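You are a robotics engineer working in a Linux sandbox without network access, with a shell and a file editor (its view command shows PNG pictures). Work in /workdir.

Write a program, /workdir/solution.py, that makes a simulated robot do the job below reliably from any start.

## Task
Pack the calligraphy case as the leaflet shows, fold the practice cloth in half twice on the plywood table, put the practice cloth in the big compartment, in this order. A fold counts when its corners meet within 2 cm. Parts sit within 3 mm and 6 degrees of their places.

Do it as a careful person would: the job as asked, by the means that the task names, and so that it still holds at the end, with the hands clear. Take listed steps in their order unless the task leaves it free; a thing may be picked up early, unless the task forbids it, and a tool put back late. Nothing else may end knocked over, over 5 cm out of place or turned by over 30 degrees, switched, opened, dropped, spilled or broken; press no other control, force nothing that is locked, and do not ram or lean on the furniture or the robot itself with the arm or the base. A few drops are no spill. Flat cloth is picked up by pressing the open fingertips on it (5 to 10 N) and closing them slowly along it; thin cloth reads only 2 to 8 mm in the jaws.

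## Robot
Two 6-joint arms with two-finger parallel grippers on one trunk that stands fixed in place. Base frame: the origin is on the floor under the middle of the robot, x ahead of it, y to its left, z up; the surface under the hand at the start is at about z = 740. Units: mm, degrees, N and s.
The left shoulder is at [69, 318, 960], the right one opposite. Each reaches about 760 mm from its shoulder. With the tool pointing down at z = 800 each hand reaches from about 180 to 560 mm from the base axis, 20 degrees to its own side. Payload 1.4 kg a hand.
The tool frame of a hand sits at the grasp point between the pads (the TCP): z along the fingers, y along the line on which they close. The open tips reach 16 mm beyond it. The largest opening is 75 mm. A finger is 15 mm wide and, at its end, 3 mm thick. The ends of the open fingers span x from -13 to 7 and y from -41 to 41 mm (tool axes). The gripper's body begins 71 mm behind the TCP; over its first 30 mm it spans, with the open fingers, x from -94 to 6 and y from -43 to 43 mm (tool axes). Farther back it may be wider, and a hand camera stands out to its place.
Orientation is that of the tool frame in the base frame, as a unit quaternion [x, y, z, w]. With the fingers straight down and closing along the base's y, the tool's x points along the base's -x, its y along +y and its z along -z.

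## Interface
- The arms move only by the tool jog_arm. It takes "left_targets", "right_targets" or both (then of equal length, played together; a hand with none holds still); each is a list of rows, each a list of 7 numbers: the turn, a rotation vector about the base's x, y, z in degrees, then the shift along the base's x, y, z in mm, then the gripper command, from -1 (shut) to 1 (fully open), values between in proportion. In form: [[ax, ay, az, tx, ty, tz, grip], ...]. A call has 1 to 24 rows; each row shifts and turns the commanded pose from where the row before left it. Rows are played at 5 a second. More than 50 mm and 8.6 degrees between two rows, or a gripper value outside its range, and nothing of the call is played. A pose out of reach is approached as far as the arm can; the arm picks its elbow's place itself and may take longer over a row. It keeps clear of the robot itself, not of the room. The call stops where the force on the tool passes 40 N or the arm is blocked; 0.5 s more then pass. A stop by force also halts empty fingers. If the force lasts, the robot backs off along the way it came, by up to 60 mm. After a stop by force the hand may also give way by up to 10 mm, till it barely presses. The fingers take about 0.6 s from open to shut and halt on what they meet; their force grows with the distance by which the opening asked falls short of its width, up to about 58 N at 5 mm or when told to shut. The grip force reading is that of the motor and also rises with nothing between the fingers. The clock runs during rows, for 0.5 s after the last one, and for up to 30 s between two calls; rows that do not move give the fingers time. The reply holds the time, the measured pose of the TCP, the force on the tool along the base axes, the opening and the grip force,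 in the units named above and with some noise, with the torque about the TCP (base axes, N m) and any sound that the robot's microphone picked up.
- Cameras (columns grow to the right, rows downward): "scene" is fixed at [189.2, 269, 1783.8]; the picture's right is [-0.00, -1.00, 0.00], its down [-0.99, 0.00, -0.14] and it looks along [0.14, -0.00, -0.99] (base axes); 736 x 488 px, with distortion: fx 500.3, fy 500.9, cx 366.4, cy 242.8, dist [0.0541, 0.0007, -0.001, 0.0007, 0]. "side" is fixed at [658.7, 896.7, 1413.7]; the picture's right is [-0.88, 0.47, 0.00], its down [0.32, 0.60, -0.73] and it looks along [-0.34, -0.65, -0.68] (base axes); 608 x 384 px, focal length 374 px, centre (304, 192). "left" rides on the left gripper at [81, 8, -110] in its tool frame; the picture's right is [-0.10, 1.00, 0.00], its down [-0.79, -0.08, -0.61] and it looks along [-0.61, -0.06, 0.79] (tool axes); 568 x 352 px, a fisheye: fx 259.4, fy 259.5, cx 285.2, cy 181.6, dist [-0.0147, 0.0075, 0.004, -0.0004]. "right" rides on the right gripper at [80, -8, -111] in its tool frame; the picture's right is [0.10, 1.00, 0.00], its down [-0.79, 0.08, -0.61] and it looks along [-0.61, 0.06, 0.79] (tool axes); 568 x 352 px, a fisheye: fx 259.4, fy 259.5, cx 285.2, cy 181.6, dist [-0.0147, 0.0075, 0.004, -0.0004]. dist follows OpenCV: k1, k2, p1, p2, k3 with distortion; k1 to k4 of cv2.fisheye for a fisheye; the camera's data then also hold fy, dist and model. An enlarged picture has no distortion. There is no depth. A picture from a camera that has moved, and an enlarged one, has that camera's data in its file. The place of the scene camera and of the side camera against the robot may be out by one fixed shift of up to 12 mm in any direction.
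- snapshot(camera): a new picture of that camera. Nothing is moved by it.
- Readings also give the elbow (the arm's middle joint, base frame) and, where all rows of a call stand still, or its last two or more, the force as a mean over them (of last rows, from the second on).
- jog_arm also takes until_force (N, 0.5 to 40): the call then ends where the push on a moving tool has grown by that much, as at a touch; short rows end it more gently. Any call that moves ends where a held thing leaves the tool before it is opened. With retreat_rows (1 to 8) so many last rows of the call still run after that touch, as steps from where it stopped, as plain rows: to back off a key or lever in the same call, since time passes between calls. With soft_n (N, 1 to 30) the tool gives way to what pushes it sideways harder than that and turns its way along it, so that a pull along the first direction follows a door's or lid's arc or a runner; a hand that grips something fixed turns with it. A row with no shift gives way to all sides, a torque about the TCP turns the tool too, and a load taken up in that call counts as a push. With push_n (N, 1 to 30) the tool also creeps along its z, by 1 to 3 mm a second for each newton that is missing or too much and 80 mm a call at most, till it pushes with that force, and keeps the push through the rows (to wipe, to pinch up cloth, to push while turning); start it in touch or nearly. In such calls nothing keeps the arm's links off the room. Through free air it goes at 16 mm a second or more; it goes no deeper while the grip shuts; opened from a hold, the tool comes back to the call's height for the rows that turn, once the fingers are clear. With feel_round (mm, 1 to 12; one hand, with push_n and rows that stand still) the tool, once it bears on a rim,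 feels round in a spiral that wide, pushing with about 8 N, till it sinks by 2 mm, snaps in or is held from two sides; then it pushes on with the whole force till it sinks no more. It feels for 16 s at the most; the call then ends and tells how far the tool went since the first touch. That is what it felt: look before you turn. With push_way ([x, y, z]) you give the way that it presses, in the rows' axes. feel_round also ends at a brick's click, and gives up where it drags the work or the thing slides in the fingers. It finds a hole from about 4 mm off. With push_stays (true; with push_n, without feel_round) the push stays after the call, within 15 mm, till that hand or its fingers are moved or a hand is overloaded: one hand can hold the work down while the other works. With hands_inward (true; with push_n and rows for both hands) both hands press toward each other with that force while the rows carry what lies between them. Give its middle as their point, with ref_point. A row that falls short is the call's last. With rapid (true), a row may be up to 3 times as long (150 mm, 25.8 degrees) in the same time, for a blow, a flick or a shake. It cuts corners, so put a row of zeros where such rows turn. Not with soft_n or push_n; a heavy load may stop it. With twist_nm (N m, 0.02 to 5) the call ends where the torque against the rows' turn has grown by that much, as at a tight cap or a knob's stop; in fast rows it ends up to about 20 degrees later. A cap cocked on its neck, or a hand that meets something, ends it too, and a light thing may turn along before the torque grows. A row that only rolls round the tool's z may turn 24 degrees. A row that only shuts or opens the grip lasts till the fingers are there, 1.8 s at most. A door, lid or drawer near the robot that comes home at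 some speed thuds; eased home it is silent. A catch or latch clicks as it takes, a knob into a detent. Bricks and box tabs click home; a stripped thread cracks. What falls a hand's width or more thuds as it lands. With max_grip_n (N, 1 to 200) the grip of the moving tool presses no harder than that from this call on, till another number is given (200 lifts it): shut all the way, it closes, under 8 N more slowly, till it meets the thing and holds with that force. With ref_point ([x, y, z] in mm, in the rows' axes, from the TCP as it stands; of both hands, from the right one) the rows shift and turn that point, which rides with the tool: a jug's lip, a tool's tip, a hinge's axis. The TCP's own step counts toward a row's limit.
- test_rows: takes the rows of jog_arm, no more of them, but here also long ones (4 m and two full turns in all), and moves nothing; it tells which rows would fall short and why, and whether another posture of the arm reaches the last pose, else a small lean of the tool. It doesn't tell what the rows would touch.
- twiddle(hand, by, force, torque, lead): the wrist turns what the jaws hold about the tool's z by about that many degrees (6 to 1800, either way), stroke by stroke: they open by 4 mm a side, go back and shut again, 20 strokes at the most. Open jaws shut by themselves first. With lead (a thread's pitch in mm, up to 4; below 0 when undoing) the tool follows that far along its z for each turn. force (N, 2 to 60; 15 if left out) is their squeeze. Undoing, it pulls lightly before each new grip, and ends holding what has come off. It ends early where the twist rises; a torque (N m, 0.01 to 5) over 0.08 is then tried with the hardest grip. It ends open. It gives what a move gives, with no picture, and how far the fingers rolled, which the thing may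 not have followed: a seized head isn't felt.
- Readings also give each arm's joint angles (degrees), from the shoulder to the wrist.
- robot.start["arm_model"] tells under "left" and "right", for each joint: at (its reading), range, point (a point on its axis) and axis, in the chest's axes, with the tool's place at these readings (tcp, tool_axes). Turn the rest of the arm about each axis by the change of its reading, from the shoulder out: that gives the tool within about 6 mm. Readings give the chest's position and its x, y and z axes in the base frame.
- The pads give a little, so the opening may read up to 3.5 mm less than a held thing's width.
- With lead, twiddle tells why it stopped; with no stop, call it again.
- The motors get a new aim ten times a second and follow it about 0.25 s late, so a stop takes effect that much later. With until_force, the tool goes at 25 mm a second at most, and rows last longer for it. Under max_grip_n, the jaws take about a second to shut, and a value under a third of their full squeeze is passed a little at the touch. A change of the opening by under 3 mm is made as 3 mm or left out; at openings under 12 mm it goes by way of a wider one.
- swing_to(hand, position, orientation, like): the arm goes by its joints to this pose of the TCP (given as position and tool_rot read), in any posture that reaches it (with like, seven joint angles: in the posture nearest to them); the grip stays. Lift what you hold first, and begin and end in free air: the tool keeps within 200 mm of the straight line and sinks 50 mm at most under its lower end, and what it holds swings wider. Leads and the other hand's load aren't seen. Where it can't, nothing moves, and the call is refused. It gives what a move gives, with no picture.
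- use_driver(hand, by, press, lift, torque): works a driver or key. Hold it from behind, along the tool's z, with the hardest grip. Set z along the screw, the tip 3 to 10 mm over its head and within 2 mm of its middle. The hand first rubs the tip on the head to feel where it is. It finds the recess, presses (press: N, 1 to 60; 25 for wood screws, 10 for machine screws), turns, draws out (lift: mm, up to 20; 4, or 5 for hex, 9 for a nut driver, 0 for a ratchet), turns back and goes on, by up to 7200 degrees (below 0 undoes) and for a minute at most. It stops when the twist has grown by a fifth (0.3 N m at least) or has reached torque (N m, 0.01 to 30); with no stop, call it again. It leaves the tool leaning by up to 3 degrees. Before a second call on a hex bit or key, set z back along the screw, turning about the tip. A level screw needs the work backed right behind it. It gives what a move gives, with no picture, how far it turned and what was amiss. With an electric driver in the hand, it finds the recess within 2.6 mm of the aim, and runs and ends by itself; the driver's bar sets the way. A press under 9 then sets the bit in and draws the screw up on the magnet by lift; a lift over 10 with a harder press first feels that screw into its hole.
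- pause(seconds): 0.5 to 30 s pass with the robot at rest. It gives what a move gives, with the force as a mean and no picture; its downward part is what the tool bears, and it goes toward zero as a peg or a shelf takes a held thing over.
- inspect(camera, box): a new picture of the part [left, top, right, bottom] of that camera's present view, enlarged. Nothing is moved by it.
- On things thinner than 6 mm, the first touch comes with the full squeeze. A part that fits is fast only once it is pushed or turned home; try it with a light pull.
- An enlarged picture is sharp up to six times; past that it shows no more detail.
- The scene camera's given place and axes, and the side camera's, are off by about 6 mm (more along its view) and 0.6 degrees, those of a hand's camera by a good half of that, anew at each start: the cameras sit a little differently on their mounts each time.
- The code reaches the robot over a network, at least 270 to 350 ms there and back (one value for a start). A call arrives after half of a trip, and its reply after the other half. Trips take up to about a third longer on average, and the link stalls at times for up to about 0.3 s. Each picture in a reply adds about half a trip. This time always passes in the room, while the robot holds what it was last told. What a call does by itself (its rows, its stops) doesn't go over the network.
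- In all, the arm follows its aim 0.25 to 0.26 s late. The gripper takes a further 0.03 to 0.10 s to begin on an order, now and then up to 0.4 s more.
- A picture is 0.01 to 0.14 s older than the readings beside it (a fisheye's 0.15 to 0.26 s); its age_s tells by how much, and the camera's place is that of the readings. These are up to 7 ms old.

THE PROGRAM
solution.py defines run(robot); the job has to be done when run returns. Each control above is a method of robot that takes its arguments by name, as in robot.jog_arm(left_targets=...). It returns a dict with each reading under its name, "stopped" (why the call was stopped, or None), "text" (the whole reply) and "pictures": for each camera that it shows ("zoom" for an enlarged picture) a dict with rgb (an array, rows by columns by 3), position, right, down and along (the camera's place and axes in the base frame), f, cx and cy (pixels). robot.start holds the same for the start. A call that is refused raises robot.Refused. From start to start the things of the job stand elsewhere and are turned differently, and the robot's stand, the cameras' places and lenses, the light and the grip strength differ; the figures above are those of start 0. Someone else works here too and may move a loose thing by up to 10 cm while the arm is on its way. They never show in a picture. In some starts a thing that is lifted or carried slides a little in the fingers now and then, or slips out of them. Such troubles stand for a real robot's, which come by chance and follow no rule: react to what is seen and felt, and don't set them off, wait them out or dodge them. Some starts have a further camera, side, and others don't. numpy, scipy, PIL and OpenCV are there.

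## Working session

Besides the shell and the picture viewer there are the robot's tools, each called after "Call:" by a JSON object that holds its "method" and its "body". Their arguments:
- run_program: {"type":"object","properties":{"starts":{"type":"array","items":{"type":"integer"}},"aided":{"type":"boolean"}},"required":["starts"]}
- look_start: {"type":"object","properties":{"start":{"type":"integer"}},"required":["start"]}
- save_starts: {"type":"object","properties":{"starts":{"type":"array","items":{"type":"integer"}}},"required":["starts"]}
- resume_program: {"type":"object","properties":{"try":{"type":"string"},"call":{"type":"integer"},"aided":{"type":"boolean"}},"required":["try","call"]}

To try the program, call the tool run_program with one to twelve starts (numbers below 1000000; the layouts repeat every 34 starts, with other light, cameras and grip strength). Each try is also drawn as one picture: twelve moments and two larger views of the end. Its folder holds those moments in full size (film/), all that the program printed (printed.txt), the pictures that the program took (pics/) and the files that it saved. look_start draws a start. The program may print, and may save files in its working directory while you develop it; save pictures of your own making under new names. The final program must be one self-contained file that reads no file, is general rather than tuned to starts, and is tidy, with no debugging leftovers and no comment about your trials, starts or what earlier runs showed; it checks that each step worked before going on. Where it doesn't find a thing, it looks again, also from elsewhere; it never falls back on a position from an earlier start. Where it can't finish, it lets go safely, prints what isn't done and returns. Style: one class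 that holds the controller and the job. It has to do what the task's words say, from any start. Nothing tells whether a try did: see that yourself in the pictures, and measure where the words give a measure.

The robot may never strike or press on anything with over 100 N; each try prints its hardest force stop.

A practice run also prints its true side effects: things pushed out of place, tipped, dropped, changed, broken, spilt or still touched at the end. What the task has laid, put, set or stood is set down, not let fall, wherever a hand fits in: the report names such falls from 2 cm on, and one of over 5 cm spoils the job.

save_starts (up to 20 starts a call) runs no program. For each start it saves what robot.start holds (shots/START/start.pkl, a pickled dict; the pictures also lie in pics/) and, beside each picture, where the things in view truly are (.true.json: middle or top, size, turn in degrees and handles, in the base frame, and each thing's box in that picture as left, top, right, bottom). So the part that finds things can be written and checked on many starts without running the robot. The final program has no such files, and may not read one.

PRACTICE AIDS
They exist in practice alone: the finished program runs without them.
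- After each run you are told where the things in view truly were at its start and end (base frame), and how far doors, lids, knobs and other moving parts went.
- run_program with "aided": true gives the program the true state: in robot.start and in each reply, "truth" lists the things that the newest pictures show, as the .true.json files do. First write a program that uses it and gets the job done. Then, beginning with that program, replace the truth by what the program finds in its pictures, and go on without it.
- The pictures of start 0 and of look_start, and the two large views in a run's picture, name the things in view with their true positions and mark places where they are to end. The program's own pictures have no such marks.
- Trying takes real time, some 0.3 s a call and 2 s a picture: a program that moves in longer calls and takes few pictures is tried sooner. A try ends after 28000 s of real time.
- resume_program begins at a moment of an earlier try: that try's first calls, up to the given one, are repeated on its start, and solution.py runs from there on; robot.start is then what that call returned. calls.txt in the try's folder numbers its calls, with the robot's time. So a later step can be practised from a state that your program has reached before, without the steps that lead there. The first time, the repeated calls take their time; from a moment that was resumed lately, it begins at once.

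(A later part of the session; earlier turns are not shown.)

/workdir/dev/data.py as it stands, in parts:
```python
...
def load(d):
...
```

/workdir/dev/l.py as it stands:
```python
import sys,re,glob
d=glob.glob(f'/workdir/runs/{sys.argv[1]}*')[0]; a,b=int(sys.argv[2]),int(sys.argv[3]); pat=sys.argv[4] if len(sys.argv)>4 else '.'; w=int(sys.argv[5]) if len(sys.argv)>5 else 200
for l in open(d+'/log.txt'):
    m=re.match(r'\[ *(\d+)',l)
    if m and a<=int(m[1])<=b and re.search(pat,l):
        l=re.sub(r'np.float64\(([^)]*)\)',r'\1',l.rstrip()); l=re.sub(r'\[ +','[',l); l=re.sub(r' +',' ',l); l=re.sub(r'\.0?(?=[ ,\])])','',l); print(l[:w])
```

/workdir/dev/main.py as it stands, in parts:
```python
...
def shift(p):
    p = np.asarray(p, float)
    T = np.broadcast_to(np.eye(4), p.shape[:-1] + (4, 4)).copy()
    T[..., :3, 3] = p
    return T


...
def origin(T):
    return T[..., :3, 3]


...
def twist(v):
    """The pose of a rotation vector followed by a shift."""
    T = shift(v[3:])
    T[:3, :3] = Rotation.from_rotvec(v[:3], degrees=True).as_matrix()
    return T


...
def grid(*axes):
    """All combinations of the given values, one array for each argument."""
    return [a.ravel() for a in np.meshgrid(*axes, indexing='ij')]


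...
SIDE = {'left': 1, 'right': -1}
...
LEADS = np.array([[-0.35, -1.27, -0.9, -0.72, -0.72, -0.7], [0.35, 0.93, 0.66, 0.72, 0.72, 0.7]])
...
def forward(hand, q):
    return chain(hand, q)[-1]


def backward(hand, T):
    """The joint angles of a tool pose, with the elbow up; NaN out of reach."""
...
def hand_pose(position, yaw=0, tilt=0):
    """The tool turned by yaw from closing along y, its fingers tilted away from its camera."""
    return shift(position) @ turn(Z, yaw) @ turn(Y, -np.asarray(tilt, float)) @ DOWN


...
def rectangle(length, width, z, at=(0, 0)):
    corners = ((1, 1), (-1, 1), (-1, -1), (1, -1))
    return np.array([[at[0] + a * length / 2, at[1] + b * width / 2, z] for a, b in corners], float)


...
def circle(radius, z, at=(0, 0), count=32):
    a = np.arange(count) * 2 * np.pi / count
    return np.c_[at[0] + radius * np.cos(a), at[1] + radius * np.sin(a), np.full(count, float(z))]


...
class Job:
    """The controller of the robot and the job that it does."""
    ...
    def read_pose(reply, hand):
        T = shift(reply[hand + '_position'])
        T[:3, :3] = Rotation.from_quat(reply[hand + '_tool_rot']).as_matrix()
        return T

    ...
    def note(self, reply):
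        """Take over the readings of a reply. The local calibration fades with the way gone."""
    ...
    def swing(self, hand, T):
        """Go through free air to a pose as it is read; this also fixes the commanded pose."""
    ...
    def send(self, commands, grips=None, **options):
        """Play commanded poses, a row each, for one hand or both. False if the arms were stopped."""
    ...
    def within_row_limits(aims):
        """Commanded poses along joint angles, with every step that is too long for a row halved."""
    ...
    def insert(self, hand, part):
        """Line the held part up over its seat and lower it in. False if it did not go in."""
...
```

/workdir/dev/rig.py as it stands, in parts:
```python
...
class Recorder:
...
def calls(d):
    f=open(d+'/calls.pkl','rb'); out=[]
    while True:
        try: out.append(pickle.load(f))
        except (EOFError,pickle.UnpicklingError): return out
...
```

View /workdir/view/a.png

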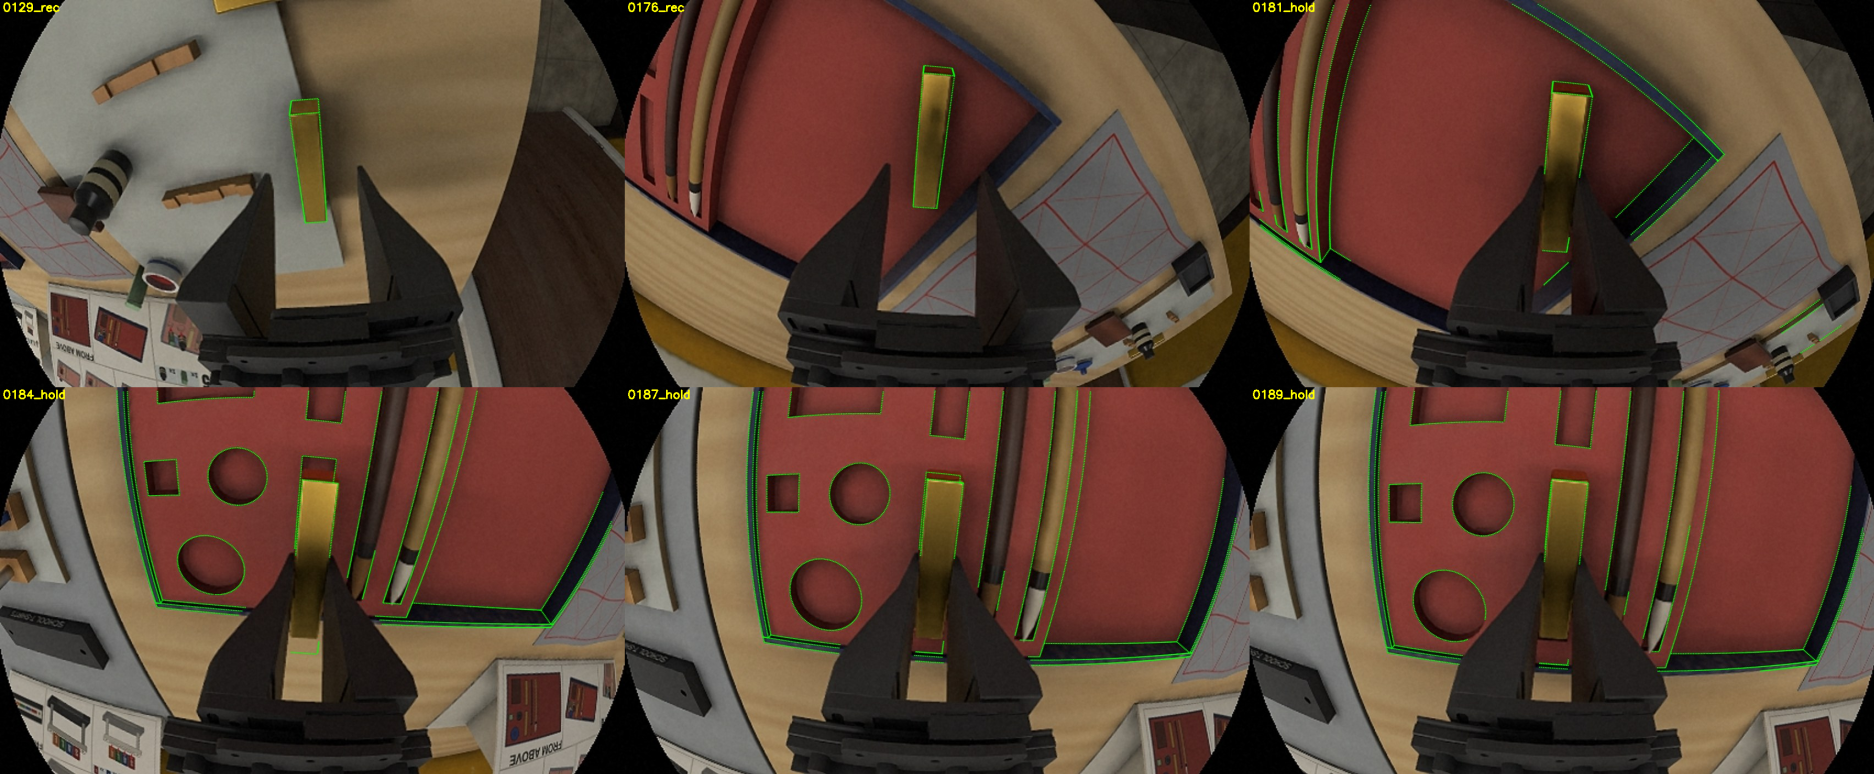

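```bash
cd /workdir; python dev/l.py 013 329 800 "PLAN|PICK|PACKED|INSERT|hold|dest|STOP|Error|SURVEY" 150 | sed 's/cpu.*//; s/True/T/g'
```

```text
[329 598] PLAN paste pot left grasp [0 6.1 11.9] cost 0 tool [552 307 772] tilt 22 q [3 57 -22 -34 -23 -92]
[341 621] hold left T [253] [0.91] change [0.05 0.03 0.03 0.21 -0.03 0.09] 
[341 621] PICK paste pot T gap 45.1
[342 625] dest [-65 135 15] yaw -0 lean 0 False
[346 632] hold left T [253] [0.85] change [0 -0.06 0.01 -0.02 -0.03 0.04] 
[353 643] PLAN paste pot right grasp [-0 0 17.5] cost 2 tool [368 -151 772] tilt 0 q [23 37 17 -53 -0 -22]
[362 664] hold right T [268] [0.96] change [-0.12 0.21 -0.04 0.43 0.03 0.12] 
[362 664] PICK paste pot T gap 44.8
[363 666] dest [86 -138 23] yaw -90 lean 0 T
[365 672] hold right T [269] [0.93] change [-0.02 -0.05 -0 -0.09 0.03 0.15] beside 2.30 above 38.8 off [0.31 -0.51 0 1.67 -1.53 38.56] 
[367 675] hold right T [269] [0.95] change [0.13 -0.11 0.01 -0.02 -0.04 -0.02] beside 2.92 above 18.3 off [0.68 -0.36 0 -0.36 2.77 18.04] 
[369 678] hold right T [268] [0.95] change [-0.12 -0.01 -0 0.03 0.05 -0.05] beside 2.61 above 12.8 off [-0.06 0.21 0 -1.22 -2.27 12.74] 
[371 681] hold right T [269] [0.94] change [0.19 -0.01 0 -0.02 -0.06 0.02] beside 2.04 above 14.5 off [0.28 -0.17 0 0.57 1.9 14.37] 
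[373 684] hold right T [249] [0.94] change [-0.16 0.2 0.01 0.09 0.05 -0.05] beside 1.49 above 9.8 off [-0.21 -0.05 -0 -0.85 -1.19 9.69] 
[375 687] hold right T [268] [0.95] change [-0.04 -0.18 -0 -0.07 0.01 0.04] beside 1.82 above 11.4 off [-0.23 -0.06 -0 -0.33 -1.75 11.35] 
[377 690] hold right T [269] [0.95] change [0.03 -0.1 -0.01 -0.04 -0.02 0.03] beside 0.19 above 13 off [0.01 -0.34 0 -0.1 -0.19 12.9 ] 
[379 693] hold right T [157] [0.99] change [0.08 0.19 -0 0.07 -0.04 -0.02] beside 0.19 above 0.8 off [0.11 0 -0 0.17 0.06 0.77] 
[379 693] INSERT paste pot T
[382 698] PACKED paste pot beside 0.04 above -0.00
[398 706] SURVEY [('paperweight', [441, 502, 757]), ('paperweight', None), ('ink stone', [268, 251, 758]), ('pot cover', [553, 377, 764]), ('stone cov
[398 706] PLAN ink stone right grasp [-4.1 0 18.4] cost 2 tool [267 244 775] tilt 23 q [69 71 -50 -44 7 15]
[407 741] hold right T [346] [0.92] change [-0.36 -0.03 -0.07 -0.83 0.06 0.32] 
[407 741] PICK ink stone T gap 51.8
[408 744] dest [-64 -136 23] yaw -0 lean 0 T
[411 752] hold right T [346] [0.94] change [-0.1 -0 0.06 -0.09 -0.01 0.03] beside 2.50 above 31.5 off [0.38 0.97 -0.41 -1.98 0.49 30.65] 
[413 755] hold right T [346] [0.94] change [-0.05 0.14 -0.02 0.21 0.01 -0.12] beside 1.53 above 10.9 off [0.53 0.32 0.05 -0.9 1.04 10.42] 
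[415 758] hold right T [347] [0.92] change [-0.07 -0.19 0.08 -0.16 -0.01 0.01] beside 1.32 above 13.5 off [-0.07 -0.22 -0.06 1.19 -0.35 13.35] 
[417 761] hold right T [347] [0.91] change [0.01 0.05 -0.04 0.01 0.03 0.03] beside 0.54 above 11.4 off [0.06 0.05 0.14 -0.1 -0.42 11.39] 
[419 764] hold right T [296] [0.96] change [0.03 0.12 -0.02 0.13 -0.01 -0.06] beside 0.51 above -0.3 off [-0.13 -0.1 0.01 -0.48 -0.17 -0.48] 
[419 764] INSERT ink stone T
[423 770] PACKED ink stone beside 0.69 above -0.23
[423 770] PLAN pot cover left grasp [0 6.1 19.9] cost 0 tool [553 383 783] tilt 22 q [12 61 -32 -23 -22 -104]
[434 791] hold left T [135] [0.48] change [0.34 -0.09 -0.21 -3.21 -0.23 2.08] 
[434 791] PICK pot cover T gap 12.6
[435 795] dest [-65 135 18.5] yaw -30 lean 0 False
[439 802] hold left T [138] [0.86] change [-0.05 -0.48 -0.01 -0.18 0.06 -0.12] 
[445 812] PLAN pot cover right grasp [-0 0 19] cost 0 tool [370 -153 777] tilt 1 q [19 35 20 -53 -0 -48]
[454 832] hold right T [140] [0.8] change [0.05 -0.12 0.01 0.36 0.05 0.04] 
[454 832] PICK pot cover T gap 12.2
[455 836] dest [86 -137.9 41.7] yaw -89.3 lean 0 T
[457 840] hold right T [135] [0.83] change [-0.04 -0.09 -0.01 -0.09 0.04 0.13] beside 2.14 above 37.1 off [0.47 -0.79 0 1.89 -0.57 36.75] 
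[459 843] hold right T [145] [0.89] change [-0.14 -0.31 0.01 -0.09 0.06 0.05] beside 2.52 above 14.9 off [0.69 -0.23 0 -0.84 2.22 14.61] 
[461 846] hold right T [143] [0.97] change [-0 -0.16 0.01 -0.06 -0.01 0.06] beside 1.13 above 9.6 off [0.03 -0.34 0 -0.48 1.04 9.47] 
[463 849] hold right T [143] [0.87] change [-0.05 -0.19 0.01 -0 -0 -0.01] beside 2.96 above 7.6 off [-0.11 -0.41 -0 2.19 -1.85 7.39] 
[465 852] hold right T [144] [0.98] change [-0.06 0.15 0 -0 -0 0.02] beside 0.50 above 9.5 off [0.13 -0.06 0 -0.51 -0.02 9.41] 
[467 855] hold right T [144] [0.94] change [-0.02 0.13 0.01 -0.01 0.01 0.03] beside 0.99 above 2 off [0.38 0.01 -0 0.13 0.89 1.83] 
[467 855] INSERT pot cover T
[470 860] PACKED pot cover beside 2.24 above 0.26
[470 860] PLAN stone cover left grasp [6.1 -0 13.4] cost 0 tool [427 256 770] tilt 10 q [-10 34 21 -55 -11 -85]
[481 879] hold left T [206] [0.84] change [-0.38 0.08 0.06 -1.45 -0.01 0.61] 
[481 879] PICK stone cover T gap 51.1
[482 882] dest [-65 135 12.5] yaw 180 lean 0 False
[485 890] hold left T [204] [0.81] change [0.02 -0.1 -0.13 -0.12 -0.01 0.35] 
[492 901] PLAN stone cover right grasp [0 -0 17] cost 2 tool [370 -155 769] tilt 0 q [22 38 16 -53 0 -20]
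[500 918] hold right T [177] [0.82] change [0.36 0.48 0.34 1.4 0.01 0.11] 
[500 918] PICK stone cover T gap 51.1
[501 921] dest [-64.6 -136.3 33.6] yaw -180 lean 0 T
[503 925] hold right T [166] [0.73] change [-0.04 -1.48 -0.19 -1.75 -0.06 2.05] beside 1.56 above 31.3 off [0.44 0.97 -0.51 -0.98 0.49 30.34] 
[505 928] hold right T [174] [0.8] change [-0.08 0.2 -0.05 0.16 0.05 0.03] beside 1.59 above 11.9 off [-0.33 0.05 0.11 -0.12 -1.47 11.74] 
[507 931] hold right T [174] [0.8] change [-0.05 -0.04 -0.01 0.02 -0 -0.02] beside 1.59 above 11.3 off [-0.3 -0.04 0.17 0.17 -1.43 11.15] 
[510 934] hold right T [174] [0.82] change [-0.04 -0.07 0 0.06 0 -0.03] beside 1.54 above 11.6 off [0.23 -0.19 0.15 1.15 0.79 11.33] 
[512 938] hold right T [174] [0.84] change [-0.01 -0.03 -0 0.07 -0.02 -0.02] beside 0.77 above 10.8 off [0.16 -0.02 -0.09 -0.29 -0.63 10.71] 
[514 941] hold right T [173] [0.89] change [-0.02 -0.22 0.03 0.31 -0.01 -0.12] beside 0.39 above 1 off [0.09 0.28 0.05 0.33 0.12 0.76] 
[514 941] INSERT stone cover T
[517 946] PACKED stone cover beside 0.51 above 0.93
[517 946] PLAN seal left grasp [0 6.1 22.9] cost 0 tool [565 252 791] tilt 22 q [-4 52 -16 -49 -19 -52]
[528 965] hold left T [74] [0.85] change [-0.08 -0.14 0.06 0.09 -0.01 0.05] 
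[528 965] PICK seal T gap 19.6
[529 968] dest [-65 135 32] yaw -0 lean 0 False
[532 974] hold left T [76] [0.92] change [0.16 0.27 -0.11 -0.02 -0.11 0.02] 
[538 983] PLAN seal right grasp [-0 0 22] cost 0 tool [370 -153 794] tilt 0 q [22 34 15 -49 0 -23]
[546 1002] hold right T [111] [0.81] change [0.2 -0.57 -0.13 0.51 -0.31 0.15] 
[546 1002] PICK seal T gap 19.2
[547 1005] dest [24 -164 40] yaw -0 lean 0 T
[549 1009] hold right T [110] [0.9] change [0.04 0.98 0.03 -0.15 -0.04 -0.22] beside 2.69 above 38.2 off [-0.72 0.61 -1.07 -0.66 -1.9 37.92] 
[551 1012] hold right T [111] [0.91] change [-0.12 0.21 0.05 -0.08 0.09 0.03] beside 1.76 above 16.5 off [0.26 -0.12 0.13 1.48 0.65 16.4 ] 
[553 1015] hold right T [111] [0.93] change [-0.09 0.98 0.03 0.45 0 0.13] beside 2.15 above 12.7 off [-0.2 1.29 0.18 -1.35 0.83 12.44] 
[555 1018] hold right T [100] [0.92] change [0.13 -0.93 0.03 -0.59 -0.05 0.02] beside 1.42 above 9.7 off [-0.11 -0.73 -0.11 0.24 -1.21 9.52] 
[557 1021] hold right T [110] [0.86] change [0.12 0.08 0.01 0.04 -0.04 0.11] beside 1.63 above 17.4 off [-0.14 -0.14 0.07 -0.01 -1.55 17.36] 
[559 1024] hold right T [110] [0.89] change [-0.01 0.09 0.02 0 0.01 0.09] beside 2.03 above 14 off [-0.18 -0.24 -0.02 0.28 -1.9 13.94] 
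[561 1028] hold right T [110] [0.92] change [-0.01 -0.05 0.01 -0.07 0.03 0.06] beside 2.07 above 12.3 off [-0.21 -0.15 0.2 0.99 1.82 12.29] 
[561 1028] INSERT seal False
[562 1030] dest [-65 60 32] yaw -90 lean 0 False
[564 1035] hold right T [110] [0.9] change [0.05 -0.14 0.09 -0.18 0.03 0.09] beside 241.23 above 14.8 off [-0.41 -0.21 0.35 -222.56 -92.88 14.74] c
[570 1046] PLAN seal right grasp [-0 0 22] cost 0 tool [366 -230 794] tilt 1 q [4 22 35 -56 -1 -92]
[577 1058] hold right T [98] [0.89] change [0.04 -1.77 -0.08 -0.7 -0.09 0.1 ] 
[577 1058] PICK seal T gap 19.2
[578 1060] dest [24 -164 40] yaw -0 lean 0 T
[580 1066] hold right T [108] [0.94] change [0.06 0.65 -0.04 0.37 -0.15 0.3 ] beside 1.33 above 39.2 off [-0.22 -0.12 -0.2 1.14 0.55 39.13] 
[582 1069] hold right T [108] [0.99] change [-0.08 0.04 0.04 -0.06 0.02 0.18] beside 3.32 above 17.4 off [0.25 -0.55 -0.12 2.96 0.55 17.24] 
[584 1072] hold right T [108] [0.95] change [-0.14 0.04 0.01 -0.08 0.04 0.16] beside 2.09 above 15.5 off [0.01 -0.19 0.26 1.94 -0.19 15.5 ] 
[586 1075] hold right T [100] [0.97] change [0.06 -0.03 0.01 -0.09 -0.01 0.13] beside 6.67 above 9.6 off [0.65 0.77 0.23 -3.81 4.81 9.38] 
[588 1078] hold right T [107] [0.94] change [-0.04 -0.1 -0.02 -0.12 0.01 0.03] beside 2.73 above 11.3 off [-0.34 -0.13 -0.01 -0.29 -2.56 11.19] 
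[590 1081] hold right T [107] [0.98] change [0.01 0.34 0.02 0.11 -0.01 0.09] beside 1.21 above 13 off [-0.09 0.29 0.11 -0.13 -1.11 12.95] 
[592 1084] hold right T [107] [0.95] change [0.09 1.04 -0.02 0.46 -0.06 0.21] beside 2.22 above 10.5 off [-0.19 1.14 0.04 -0.66 -1.75 10.3 ] 
[592 1084] INSERT seal False
[593 1086] dest [-65 60 32] yaw 60 lean 0 False
[595 1090] hold right T [105] [0.99] change [-0.06 -0.93 0.09 -0.62 0.08 0.06] beside 249.36 above 17.2 off [-0.07 -1.26 -30.55 223.75 90.9 16.93] 
[600 1099] PLAN seal right grasp [-0 0 22] cost 0 tool [371 -231 792] tilt 0 q [17 29 26 -54 1 44]
[608 1113] hold right T [94] [0.99] change [-0.27 -0.16 -0.02 -0.29 -0.06 0.05] 
[608 1113] PICK seal T gap 19.2
[609 1116] dest [24 -164 40] yaw -0 lean 0 T
[611 1120] hold right T [107] [0.94] change [0.16 0.27 -0.02 0.12 -0.16 0.01] beside 1.47 above 41.6 off [-0.38 -0.41 0.38 0.77 -0.78 41.49] 
[613 1123] hold right T [107] [0.99] change [-0.04 0.06 0.06 0.05 0.05 -0.01] beside 3.39 above 16.9 off [0.22 -0.49 0.31 1.64 2.62 16.76] 
[615 1126] hold right T [108] [0.88] change [0.11 0.65 -0.02 -0.1 -0.03 -0.18] beside 1.95 above 16.1 off [-0.37 0.39 0.01 2.11 0.52 15.98] 
[617 1129] hold right T [107] [0.91] change [0.21 0.24 -0 -0.09 -0.02 -0.15] beside 3.45 above 10.4 off [0.3 0.75 -0.26 -1.01 2.95 10.23] 
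[619 1132] hold right T [107] [0.91] change [0.07 0.15 -0 0.05 0.01 -0.02] beside 6.16 above 10.7 off [0.59 1.37 0.1 -4.22 3.41 10.32] 
[621 1135] hold right T [107] [0.92] change [0.06 -0.05 0.02 -0.07 -0.03 -0.03] beside 4.57 above 10.7 off [0.6 0.83 0.2 -2.89 2.8 10.49] 
[623 1138] hold right T [107] [0.9] change [0.12 -0.05 0.03 -0.05 -0.04 0.03] beside 2.80 above 10.4 off [-0.08 0.22 0.13 -2.43 1.14 10.33] 
[623 1138] INSERT seal False
[624 1141] dest [-65 60 32] yaw -90 lean 0 False
[626 1146] hold right T [106] [0.95] change [0.03 -0.2 0.01 -0.08 0.07 0.03] beside 239.67 above 15.5 off [1.26 -0.31 0.74 -222.94 -88.51 15.26] cp
[632 1157] PLAN seal right grasp [-0 0 22] cost 0 tool [371 -231 794] tilt 0 q [3 23 34 -56 -0 -92]
[639 1169] hold right T [102] [0.96] change [0.04 -0.52 0.23 -0.44 -0.14 0.13] 
[639 1169] PICK seal T gap 19.2
[640 1172] dest [24 -164 40] yaw -0 lean 0 T
[642 1177] hold right T [111] [0.95] change [0.15 0.1 -0.13 -0.01 -0.21 0.16] beside 1.89 above 39.9 off [-0.34 -0.45 -0.67 0.27 -1.51 39.76] 
[644 1180] hold right T [111] [0.99] change [-0.16 0.15 -0.04 0.02 0.08 0.11] beside 4.19 above 16.8 off [-0.24 -0.29 0.07 1.46 -3.74 16.7 ] 
[646 1183] hold right T [109] [0.96] change [0.02 -0.05 -0.02 -0.1 -0 0.1 ] beside 2.51 above 13.5 off [-0.23 -0.38 0.04 2.28 -0.3 13.36] 
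[648 1186] hold right T [110] [0.97] change [0.06 -0.07 -0.01 -0.09 -0.01 0.09] beside 2.02 above 10.4 off [-0.26 0.19 0.14 -1.79 -0.51 10.28] 
[650 1190] hold right T [110] [0.99] change [0.06 0.11 -0.02 -0.01 -0.01 0.08] beside 0.93 above 15.3 off [-0.07 0.01 -0.07 0.56 -0.69 15.28] 
[652 1193] hold right T [87] [1] change [-0.08 0.14 0.01 0.02 0.07 0.1 ] beside 0.47 above -1.2 off [-0.06 -0.17 -0.02 0.29 -0.25 -1.28] 
[652 1193] INSERT seal T
[655 1198] PACKED seal beside 1.43 above -0.07
[655 1198] PLAN ink bottle left grasp [0 6.1 13.9] cost 0 tool [405 355 796] tilt 22 q [12 28 24 -46 -22 -103]
[665 1217] hold left T [254] [0.84] change [0.35 -0.69 -0.3 0.36 -0.01 0.23] 
[665 1217] PICK ink bottle T gap 30.8
[666 1220] dest [-65 135 37] yaw -0 lean 0 False
[670 1227] hold left T [255] [0.84] change [-0.06 0.06 0.03 -0.04 0 0.12] 
[677 1239] PLAN ink bottle right grasp [-0 0 13] cost 0 tool [370 -152 788] tilt 0 q [22 35 15 -50 0 -21]
[688 1263] hold right T [242] [0.93] change [-0.27 -0.07 0.04 0.5 -0.01 -0.06] 
[688 1263] PICK ink bottle T gap 30.8
[689 1266] dest [24 -117 45] yaw -90 lean 0 T
[691 1272] hold right T [270] [0.9] change [-0.08 -0.05 -0 0.01 0.02 -0.06] beside 0.83 above 38.9 off [0.42 -0.48 0 -0.6 -1 38.75] 
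[693 1275] hold right T [269] [0.88] change [-0.03 0.02 0.01 0.03 0.01 -0.06] beside 2.54 above 17.1 off [0.79 -0.1 0 0.29 2.07 16.86] 
[695 1278] hold right T [270] [0.87] change [0.09 -0.06 0.02 0.02 -0.05 -0.05] beside 0.98 above 13.5 off [-0.32 -0.37 -0 0.33 -0.62 13.32] 
[697 1281] hold right T [269] [0.87] change [0.17 0.09 0.01 0.03 -0.03 -0.05] beside 1.09 above 11.5 off [-0.19 0.16 0 0.05 -0.98 11.41] 
[699 1284] hold right T [270] [0.9] change [-0.11 0.04 0.02 0.02 0.04 -0.03] beside 2.38 above 11.9 off [-0.08 0.05 0 -2.35 0.11 11.9 ] 
[701 1287] hold right T [270] [0.86] change [-0.15 -0.19 0.02 -0.04 0.06 0.02] beside 1.33 above 14.7 off [0.24 -0.24 0 0.76 0.85 14.64] 
[703 1290] hold right T [268] [0.89] change [0.13 0 0.01 -0 -0.06 -0.01] beside 1.51 above 13.7 off [-0.12 -0.31 -0 0.99 -0.89 13.65] 
[703 1290] INSERT ink bottle False
[704 1292] dest [-65 60 37] yaw -30 lean 0 False
[706 1296] hold right T [270] [0.9] change [-0.03 0.08 0.01 0.01 0.02 0.03] beside 199.13 above 15.4 off [0.18 0.07 -0 -168.65 105.72 15.37] 
[711 1306] PLAN ink bottle right grasp [-0 0 13] cost 0 tool [368 -231 789] tilt 0 q [7 30 25 -54 -0 -36]
[718 1317] hold right T [239] [0.95] change [-0.05 -0.12 0.05 -0.67 -0.06 0.11] 
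[718 1317] PICK ink bottle T gap 30.8
[719 1320] dest [24 -117 45] yaw 60 lean 0 T
[721 1325] hold right T [263] [0.92] change [-0.05 -0.06 0 -0.03 0.02 0.05] beside 1.61 above 38.4 off [-0.36 0.16 0 1.51 -0.54 38.32] 
[723 1328] hold right T [263] [0.9] change [0.02 -0.04 0.01 -0.02 0.03 0.01] beside 3.08 above 16.8 off [-0.25 -0.23 -0 1.77 -2.28 16.71] 
[725 1331] hold right T [262] [0.9] change [-0.1 0.02 0.01 -0.02 0.03 0.04] beside 0.69 above 13.4 off [0.22 -0.12 0 0.47 0.31 13.29] 
[727 1334] hold right T [226] [0.94] change [0.02 0.09 -0 0.03 0 0.01] beside 0.75 above -0.5 off [-0.19 0.37 0 -0.53 -0.02 -0.66] 
[727 1334] INSERT ink bottle T
[730 1339] PACKED ink bottle beside 0.80 above -0.21
```

```bash
cd /workdir/dev; cat > fr.py <<'E'
from rig import *
def tracks(d):
    """per jog call: hand, command joint rows, q before, q after"""
    C=calls(d); cmd={h:Job.read_pose(C[0][2],h) for h in SIDE}; q={h:backward(h,cmd[h]) for h in SIDE}; out=[]; n=0; tb=0
    for name,kw,r in C[1:]:
        if isinstance(r,str): continue
        n+=1
        if 'left_position' not in r: continue
        now={h:backward(h,Job.read_pose(r,h)) for h in SIDE}
        if name=='swing_to':
            T=shift(kw['position']); T[:3,:3]=Rotation.from_quat(kw['orientation']).as_matrix(); cmd[kw['hand']]=T
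        if name=='jog_arm':
            for h in SIDE:
                if h+'_targets' in kw:
                    P=[cmd[h]]
                    for row in kw[h+'_targets']:
                        T=twist(np.r_[row[:3],0,0,0])@P[-1]; T[:3,3]=origin(P[-1])+row[3:6]; P.append(T)
                    cmd[h]=P[-1]
                    if r['stopped'] or 'out of reach' in r['text']: cmd[h]=forward(h,now[h])
                    else: out.append(Record(n=n,hand=h,c=backward(h,np.array(P)),q0=q[h],q1=now[h],gap=r[h+'_finger_gap'],dt=r['time_s']-tb,kw=kw))
        q=now; tb=r['time_s']
    return out
if __name__=='__main__':
    T=tracks('/workdir/runs/013_start1')
    for t in T:
        if t.hand=='right' and (549<=t.n<=561 or 611<=t.n<=623 or 365<=t.n<=379):
            c=t.c; k=np.argmax(origin(forward('right',c))[:,2])
            print(t.n,len(c)-1,k,f'{t.dt:.1f}','up',(c[k]-t.q0).round(1),'down',(c[-1]-c[k]).round(1),'lead',(c[-1]-t.q1).round(2))
E
python fr.py | sed 's/  */ /g'
```

```text
366 8 0 3.3 up [ 0. 0.6 -0.7 0.7 0.2 -0.5] down [-0.3 2.5 2.5 -4.6 -0.6 1.2] lead [-0.36 0.96 0.96 -0.68 -0.5 0.51]
368 6 2 2.8 up [ 1.1 -1.8 -1.1 2.4 1.9 -1.4] down [-1.6 3. 2.3 -3.3 -2.5 2.2] lead [-0.3 0.96 0.36 -0.73 -0.73 0.74]
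370 7 3 2.9 up [ 1.3 -1.9 -2.2 2.7 1.7 -1.6] down [-1.6 3.1 2.1 -3.3 -2.5 2.3] lead [-0.33 0.78 1.08 -0.71 -0.73 0.57]
372 7 3 3.0 up [ 1.3 -2.6 -0.6 2.3 1.9 -1.6] down [-1.6 3.1 2.4 -3.3 -2.6 2.3] lead [-0.47 0.52 0.79 -0.62 -0.39 0.74]
374 8 4 3.3 up [ 1.2 -2.5 -1.8 2.9 1.9 -1.5] down [-1.7 2.9 2.3 -3.3 -2.4 2.3] lead [-0.31 0.52 0.62 -0.67 -0.63 0.67]
376 7 3 3.0 up [ 1.3 -2.3 -2. 2.8 1.9 -1.6] down [-1.6 2.8 2.2 -3.3 -2.5 2.3] lead [-0.42 0.49 0.82 -0.64 -0.43 0.63]
378 6 0 2.9 up [-0.4 0.5 0.8 -0.6 -0.4 0.6] down [-0.1 1.2 1.2 -2.3 1.7 -0.6] lead [-0.4 0.87 0.7 -0.63 0.89 0.08]
550 8 0 3.2 up [ 0. 0.3 -0.5 0.8 0. 0.8] down [-0.4 1.2 5.2 -6.4 -0.3 1. ] lead [-0.29 0.67 1.22 -0.65 -1.04 0.56]
552 6 2 2.7 up [ 1.5 -2.3 -0.6 1.9 1.1 -2. ] down [-1.8 2.9 2.6 -3.3 -2.5 2.4] lead [-0.56 0.44 1.17 -0.88 -0.75 0.65]
554 7 3 3.0 up [ 1.2 -3.5 1.9 0.9 -1.1 -1.7] down [-2. 2.8 1. -3.5 2.3 2.5] lead [-0.37 -0.01 1.25 -0.58 0.58 0.7 ]
556 8 4 3.3 up [ 1.7 -1.8 -3.1 4.6 1.3 -1.8] down [-1.9 2.5 2.8 -3.4 -2.4 2.5] lead [-0.26 0.4 1.83 -1.38 -0.83 0.49]
558 7 3 3.0 up [ 1.6 -2.1 -1. 2. 1.6 -1.9] down [-1.8 2.6 3.2 -3.9 -2.3 2.4] lead [-0.16 0.48 1.57 -0.92 -0.82 0.42]
560 7 3 3.1 up [ 1.6 -2.2 -1.5 2.8 -1.6 -1.9] down [-1.7 2.7 3.2 -3.8 2.3 2.3] lead [-0.58 0.42 1.5 -0.8 0.77 0.65]
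612 9 0 3.4 up [-0. 0.2 0.4 -0.2 -0.2 -0.4] down [-0.4 1.9 3.8 -5.3 -0.5 0.8] lead [-0.52 0.54 1.39 -0.95 -1.05 0.4 ]
614 6 2 2.8 up [ 1. -1.9 -1.4 2.5 1.2 -1.7] down [-1.8 2.6 3. -3.7 -2.6 2.1] lead [-0.64 0.43 1.91 -1.27 -0.91 0.65]
616 6 2 2.9 up [ 1. -2.9 2.4 1.4 2.1 -1.3] down [-1.9 2.7 1.1 -3.9 -2.6 2.2] lead [-0.69 -0.3 2.15 -1.64 -1.22 1.02]
618 7 3 3.0 up [ 1. -3.2 -0.8 2. -2. -1. ] down [-1.9 2.2 3.6 -4.3 2.7 2.5] lead [-0.78 -0.74 2.42 -2.57 0.47 0.97]
620 7 3 3.0 up [ 1.1 -3.1 -1. 1.5 -2.1 -1.5] down [-2. 1.8 3.9 -4.9 2.6 2.6] lead [-0.83 -1. 2.45 -2.7 0.33 0.87]
622 7 3 3.2 up [ 1.1 -2.8 -1.5 2.2 -2.3 -1.6] down [-2.1 1.5 4. -5.2 2.5 2.5] lead [-0.87 -0.66 1.48 -1.97 0.43 0.85]
```

```bash
cd /workdir; cat > solution.py <<'E'
import sys; sys.path.insert(0,'/workdir/dev')
from rig import *
def run(robot):
    robot=Recorder(robot); j=Job(robot); rng=np.random.default_rng(1); out=[]
    base={h:backward(h,hand_pose((430,420*SIDE[h],870),10*SIDE[h])) for h in SIDE}
    for h in SIDE: j.swing(h,forward(h,base[h]))
    f=(LEADS[1]-LEADS[0])/2
    def play(rows):
        j.send(j.within_row_limits({h:np.vstack([backward(h,j.arms[h].command),base[h]+rows]) for h in SIDE}))
    S=[('ramp',m,k) for m,k in ((0.7,1),(0.7,3),(1.5,1),(1.5,2),(1.5,5),(3,2),(3,4),(3,10))]+[('dith',a,p) for a,p in ((1,1),(1,2),(0.6,1),(0.6,2))]
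    for rep in range(7):
        for s in S:
            c=rng.uniform(-.5,.5,6); sg=np.array([rng.choice([-1,1]),1,1,-1,rng.choice([-1,1]),rng.choice([-1,1])])
            if s[0]=='ramp':
                up=c-sg*(s[1]+f); end=c+sg*f
                rows=np.vstack([up,up,up,np.linspace(up,end,s[2]+1)[1:],end])
            else:
                amps=np.linspace(1,0,20//s[2]); rows=np.vstack([np.repeat([c+sg*(-1)**i*(f*0.7+a*(s[1]+f*.3)) for i,a in enumerate(amps)],s[2],0),c,c])
            play(rows); e={h:j.arms[h].q-base[h]-c for h in SIDE}
            j.note(robot.pause(seconds=0.5)); e2={h:j.arms[h].q-base[h]-c for h in SIDE}
            out.append((s,sg,e,e2))
    pickle.dump(out,open('exp.pkl','wb'))
E
```

```text
(no output)
```

Call:
{"method": "run_program", "body": {"starts": [1,35], "aided": true}}

```text
start 1: the program ran to its end; ended at 406 s after 170 calls; force stops 0; side effects: none; picture: runs/014_start1/film.png
truly, at the start (base frame, mm): beige writing brush middle [413.0, 428.0, 764.0], turned -90.0 degrees; brass paperweight middle [324.0, 514.0, 755.0], turned 175.0 degrees; brown writing brush middle [413.0, 388.0, 764.0], turned -90.0 degrees; brass paperweight middle [436.0, 490.0, 758.0], turned 83.0 degrees; ink stone middle [263.0, 242.0, 758.0], turned 175.0 degrees; black ink bottle middle [401.0, 340.0, 782.0], turned 24.0 degrees; stone seal middle [563.0, 237.0, 768.0], turned 34.0 degrees; seal paste pot middle [546.0, 291.0, 760.0], turned -90.0 degrees; ink stone cover middle [423.0, 244.0, 755.0], turned 174.0 degrees; paste pot cover middle [548.0, 367.0, 763.0], turned -90.0 degrees; practice cloth middle [414.0, 69.0, 741.0], its own corners [[240.0, 214.0, 741.0], [237.0, -60.0, 741.0], [580.0,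 -68.0, 741.0], [583.0, 205.0, 741.0]], 100% lying open; plywood table top [598.0, 55.0, 740.0], turned 90.0 degrees; big compartment top [398.0, -195.0, 744.0], turned -90.0 degrees; calligraphy parts board middle [413.0, 375.0, 750.0], turned -90.0 degrees; calligraphy case middle [398.0, -290.0, 753.0], turned -90.0 degrees
truly, at the end (base frame, mm): beige writing brush middle [413.0, 428.0, 764.0], turned -90.0 degrees; brass paperweight middle [324.0, 514.0, 755.0], turned 175.0 degrees; brown writing brush middle [413.0, 388.0, 764.0], turned -90.0 degrees; brass paperweight middle [436.0, 490.0, 758.0], turned 83.0 degrees; ink stone middle [263.0, 242.0, 758.0], turned 175.0 degrees; black ink bottle middle [401.0, 340.0, 782.0], turned 24.0 degrees; stone seal middle [563.0, 237.0, 768.0], turned 34.0 degrees; seal paste pot middle [546.0, 291.0, 760.0], turned -90.0 degrees; ink stone cover middle [423.0, 244.0, 755.0], turned 174.0 degrees; paste pot cover middle [548.0, 367.0, 763.0], turned -90.0 degrees; practice cloth middle [414.0, 69.0, 741.0], its own corners [[240.0, 214.0, 741.0], [237.0, -60.0, 741.0], [580.0, -68.0, 741.0], [583.0, 205.0, 741.0]], 100% lying open; plywood table top [598.0, 55.0, 740.0], turned 90.0 degrees; big compartment top [398.0, -195.0, 744.0], turned -90.0 degrees; calligraphy parts board middle [413.0, 375.0, 750.0], turned -90.0 degrees; calligraphy case middle [398.0, -290.0, 753.0], turned -90.0 degrees; blue letter tile middle [438.0, -639.0, 780.0], turned -90.0 degrees

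start 35: the program ran to its end; ended at 406 s after 170 calls; force stops 0; side effects: none; picture: runs/014_start35/film.png
truly, at the start (base frame, mm): beige writing brush middle [413.0, 428.0, 764.0], turned -90.0 degrees; brass paperweight middle [324.0, 514.0, 755.0], turned 175.0 degrees; brown writing brush middle [413.0, 388.0, 764.0], turned -90.0 degrees; brass paperweight middle [436.0, 490.0, 758.0], turned 83.0 degrees; ink stone middle [263.0, 242.0, 758.0], turned 175.0 degrees; black ink bottle middle [401.0, 340.0, 782.0], turned 24.0 degrees; stone seal middle [563.0, 237.0, 768.0], turned 34.0 degrees; seal paste pot middle [546.0, 291.0, 760.0], turned -90.0 degrees; ink stone cover middle [422.0, 244.0, 755.0], turned 174.0 degrees; paste pot cover middle [548.0, 367.0, 763.0], turned -90.0 degrees; practice cloth middle [414.0, 70.0, 741.0], its own corners [[240.0, 214.0, 741.0], [237.0, -60.0, 741.0], [580.0, -68.0, 741.0], [583.0, 205.0, 741.0]], 100% lying open; plywood table top [598.0, 55.0, 740.0], turned 90.0 degrees; big compartment top [398.0, -195.0, 744.0], turned -90.0 degrees; calligraphy parts board middle [413.0, 375.0, 750.0], turned -90.0 degrees; calligraphy case middle [398.0, -290.0, 753.0], turned -90.0 degrees
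truly, at the end (base frame, mm): beige writing brush middle [413.0, 428.0, 764.0], turned -90.0 degrees; brass paperweight middle [324.0, 514.0, 755.0], turned 175.0 degrees; brown writing brush middle [413.0, 388.0, 764.0], turned -90.0 degrees; brass paperweight middle [436.0, 490.0, 758.0], turned 83.0 degrees; ink stone middle [263.0, 242.0, 758.0], turned 175.0 degrees; black ink bottle middle [401.0, 340.0, 782.0], turned 24.0 degrees; stone seal middle [563.0, 237.0, 768.0], turned 34.0 degrees; seal paste pot middle [546.0, 291.0, 760.0], turned -90.0 degrees; ink stone cover middle [422.0, 244.0, 755.0], turned 174.0 degrees; paste pot cover middle [548.0, 367.0, 763.0], turned -90.0 degrees; practice cloth middle [414.0, 70.0, 741.0], its own corners [[240.0, 214.0, 741.0], [237.0, -60.0, 741.0], [580.0, -68.0, 741.0], [583.0, 205.0, 741.0]], 100% lying open; plywood table top [598.0, 55.0, 740.0], turned 90.0 degrees; big compartment top [398.0, -195.0, 744.0], turned -90.0 degrees; calligraphy parts board middle [413.0, 375.0, 750.0], turned -90.0 degrees; calligraphy case middle [398.0, -290.0, 753.0], turned -90.0 degrees; blue letter tile middle [438.0, -639.0, 780.0], turned -90.0 degrees
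```

```bash
cd /workdir/dev; cat > t23.py <<'E'
from rig import *
import glob
D=[pickle.load(open(f,'rb')) for f in sorted(glob.glob('/workdir/runs/%s_*/exp.pkl'%sys.argv[1]))]
S=list(dict.fromkeys(x[0] for x in D[0]))
for s in S:
    res=[];mean=[];creep=[];mm=[]
    for d in D:
        for h in SIDE:
            E=np.array([x[3][h]*x[1] for x in d if x[0]==s]); res.append(E-E.mean(0)); mean.append(E.mean(0)); creep.append(np.array([(x[3][h]-x[2][h])*x[1] for x in d if x[0]==s]))
            b=backward(h,hand_pose((430,420*SIDE[h],790),10*SIDE[h])); sg=np.array([x[1] for x in d if x[0]==s]); mm.append(origin(forward(h,b+res[-1]*sg))-origin(forward(h,b)))
    print(s,'mean',np.mean(mean,0),'between',np.std(mean,0),'sd',np.vstack(res).std(0),'mm',np.vstack(mm).std(0),'creep',np.abs(np.vstack(creep)).mean().round(3))
E
python t23.py 014 | sed 's/  */ /g; s/0\././g'
```

```text
('ramp', .7, 1) mean [ .11 -.1 .56 .5 .05 -.06] between [.04 .03 .12 .12 .04 .07] sd [.21 .23 .41 .29 .12 .15] mm [1.45 1.15 1.42] creep .058
('ramp', .7, 3) mean [-.05 -.18 .61 .52 .02 -.02] between [.05 .03 .05 .14 .07 .03] sd [.19 .29 .34 .27 .12 .16] mm [.85 .86 1.3 ] creep .053
('ramp', 1.5, 1) mean [ .16 -.18 .66 .44 .06 .09] between [.05 .07 .21 .1 .06 .04] sd [.23 .25 .36 .24 .11 .25] mm [1.16 1.3 1.03] creep .069
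('ramp', 1.5, 2) mean [ .12 -.19 .65 .5 .09 -.06] between [.05 .08 .17 .14 .04 .08] sd [.2 .18 .28 .23 .11 .21] mm [.98 .97 .74] creep .059
('ramp', 1.5, 5) mean [ .06 -.2 .57 .44 .03 .13] between [.04 .06 .12 .11 .02 .06] sd [.19 .19 .29 .19 .13 .22] mm [.82 1. .74] creep .05
('ramp', 3, 2) mean [.38 .2 .7 .47 .05 .17] between [.1 .08 .1 .11 .06 .07] sd [.14 .21 .38 .25 .1 .24] mm [1.04 .89 .81] creep .094
('ramp', 3, 4) mean [ . -.09 .53 .4 .05 .18] between [.02 .09 .11 .11 .03 .06] sd [.18 .17 .29 .23 .12 .23] mm [.82 1.11 .81] creep .085
('ramp', 3, 10) mean [ .04 -.24 .51 .45 .03 -.03] between [.05 .08 .12 .15 .01 .07] sd [.18 .18 .31 .24 .13 .1 ] mm [.96 .68 .8 ] creep .033
('dith', 1, 1) mean [ .02 .12 .64 .29 -.03 .11] between [.03 .06 .12 .11 .02 .03] sd [.18 .19 .26 .16 .09 .16] mm [.96 .8 1.08] creep .017
('dith', 1, 2) mean [ .09 . .48 .23 -.02 .07] between [.07 .06 .17 .14 .04 .05] sd [.17 .17 .35 .24 .11 .19] mm [1.18 .88 1.1 ] creep .014
('dith', .6, 1) mean [-.09 .1 .49 .21 -.04 . ] between [.04 .06 .06 .1 .03 .03] sd [.13 .38 .26 .18 .16 .23] mm [.97 .81 2. ] creep .009
('dith', .6, 2) mean [-.1 -. .51 .22 -. -.06] between [.05 .03 .08 .05 .02 .03] sd [.16 .19 .25 .18 .08 .19] mm [1.07 .93 1.33] creep .02
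```

```bash
cd /workdir/dev; cat > t24.py <<'E'
from fr import *
import matplotlib; matplotlib.use('Agg'); import matplotlib.pyplot as P
fig,ax=P.subplots(4,6,figsize=(18,11))
for i,(d,h) in enumerate([(d,h) for d in ('014_start1','014_start35') for h in SIDE]):
    T=[t for t in tracks('/workdir/runs/'+d) if t.hand==h]; D=pickle.load(open(f'/workdir/runs/{d}/exp.pkl','rb'))
    b=backward(h,hand_pose((430,420*SIDE[h],870),10*SIDE[h])); rng=np.random.default_rng(1)
    cs=[]
    for x in D:
        cs.append(rng.uniform(-.5,.5,6)); [rng.choice([-1,1]) for _ in range(3)]
    cs=np.array(cs); E=np.array([x[3][h] for x in D]); sg=np.array([x[1] for x in D]); di=np.array([x[0][0]=='dith' for x in D])
    for j in range(6): ax[i,j].scatter(cs[:,j],cs[:,j]+E[:,j],c=np.where(di,'g',np.where(sg[:,j]>0,'r','b')),s=12); ax[i,j].grid()
P.tight_layout(); P.savefig('/workdir/view/a.png',dpi=70)
E
python t24.py
```

```text
Traceback (most recent call last):
  File "/workdir/dev/t24.py", line 2, in <module>
    import matplotlib; matplotlib.use('Agg'); import matplotlib.pyplot as P
    ^^^^^^^^^^^^^^^^^
ModuleNotFoundError: No module named 'matplotlib'
```

View /workdir/view/a.png

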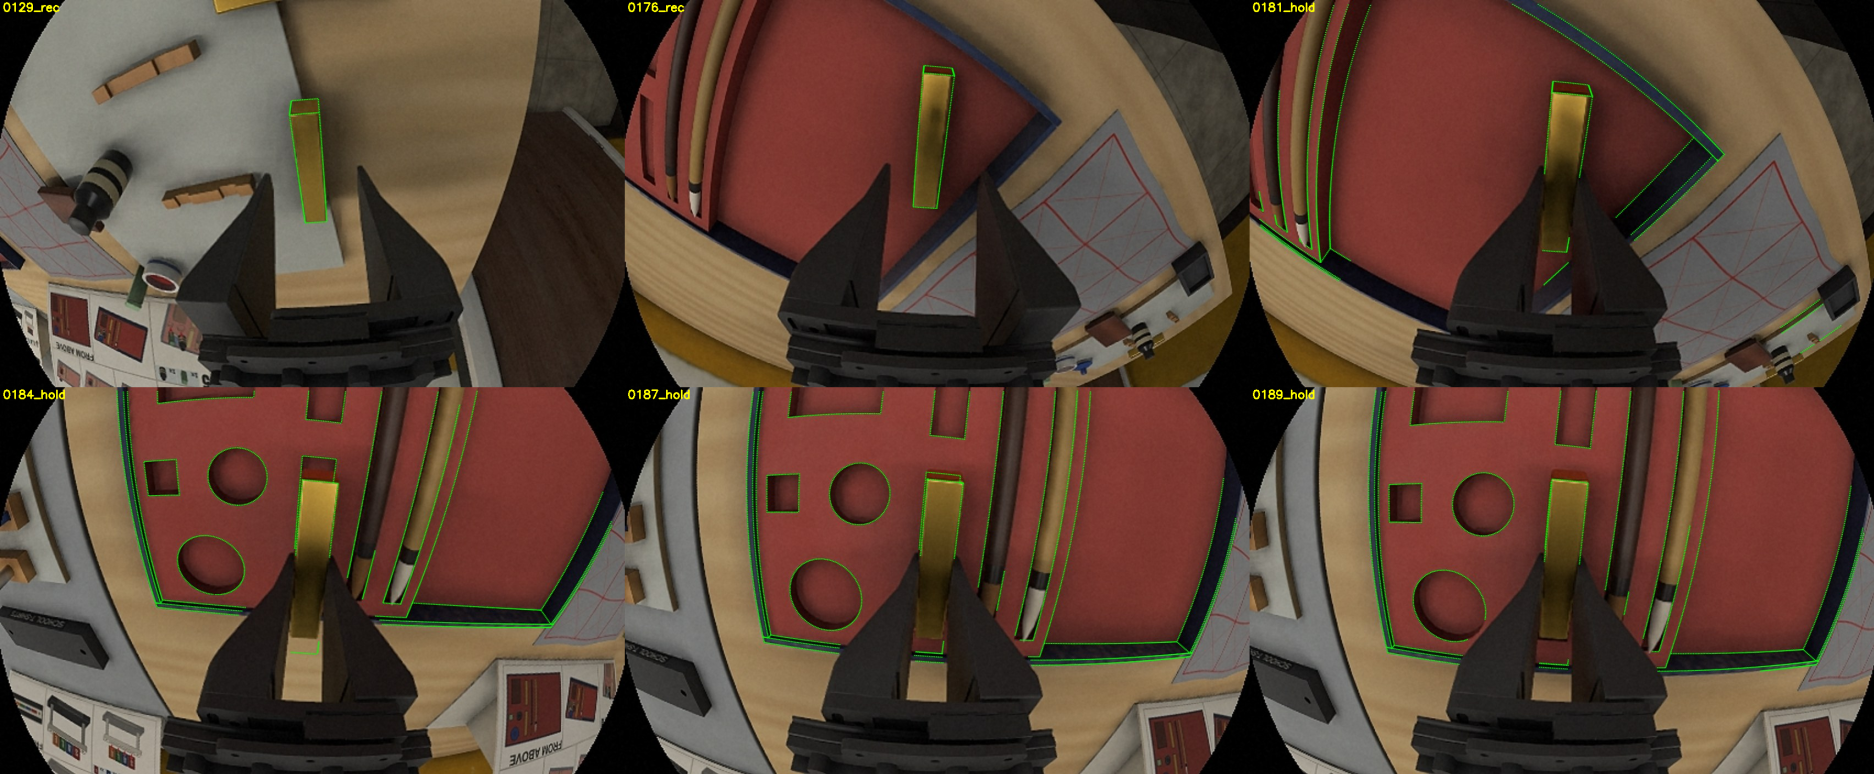

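```bash
cd /workdir/dev; cat > t24.py <<'E'
from fr import *
im=np.full((4*220,6*220,3),255,np.uint8)
for i,(d,h) in enumerate([(d,h) for d in ('014_start1','014_start35') for h in SIDE]):
    D=pickle.load(open(f'/workdir/runs/{d}/exp.pkl','rb')); rng=np.random.default_rng(1)
    cs=[]
    for x in D:
        cs.append(rng.uniform(-.5,.5,6)); [rng.choice([-1,1]) for _ in range(3)]
    cs=np.array(cs); E=np.array([x[3][h] for x in D]); sg=np.array([x[1] for x in D]); di=np.array([x[0][0]=='dith' for x in D])
    for j in range(6):
        cv2.rectangle(im,(j*220,i*220),(j*220+219,i*220+219),(0,0,0)); y=cs[:,j]+E[:,j]; y=y-y.mean()
        for x,v,a,s in zip(cs[:,j],y,di,sg[:,j]): cv2.circle(im,(int(j*220+110+x*200),int(i*220+110-v*100)),2,(0,160,0) if a else (0,0,255) if s>0 else (255,0,0),-1)
cv2.imwrite('/workdir/view/a.png',im)
E
python t24.py
```

```text
(no output)
```

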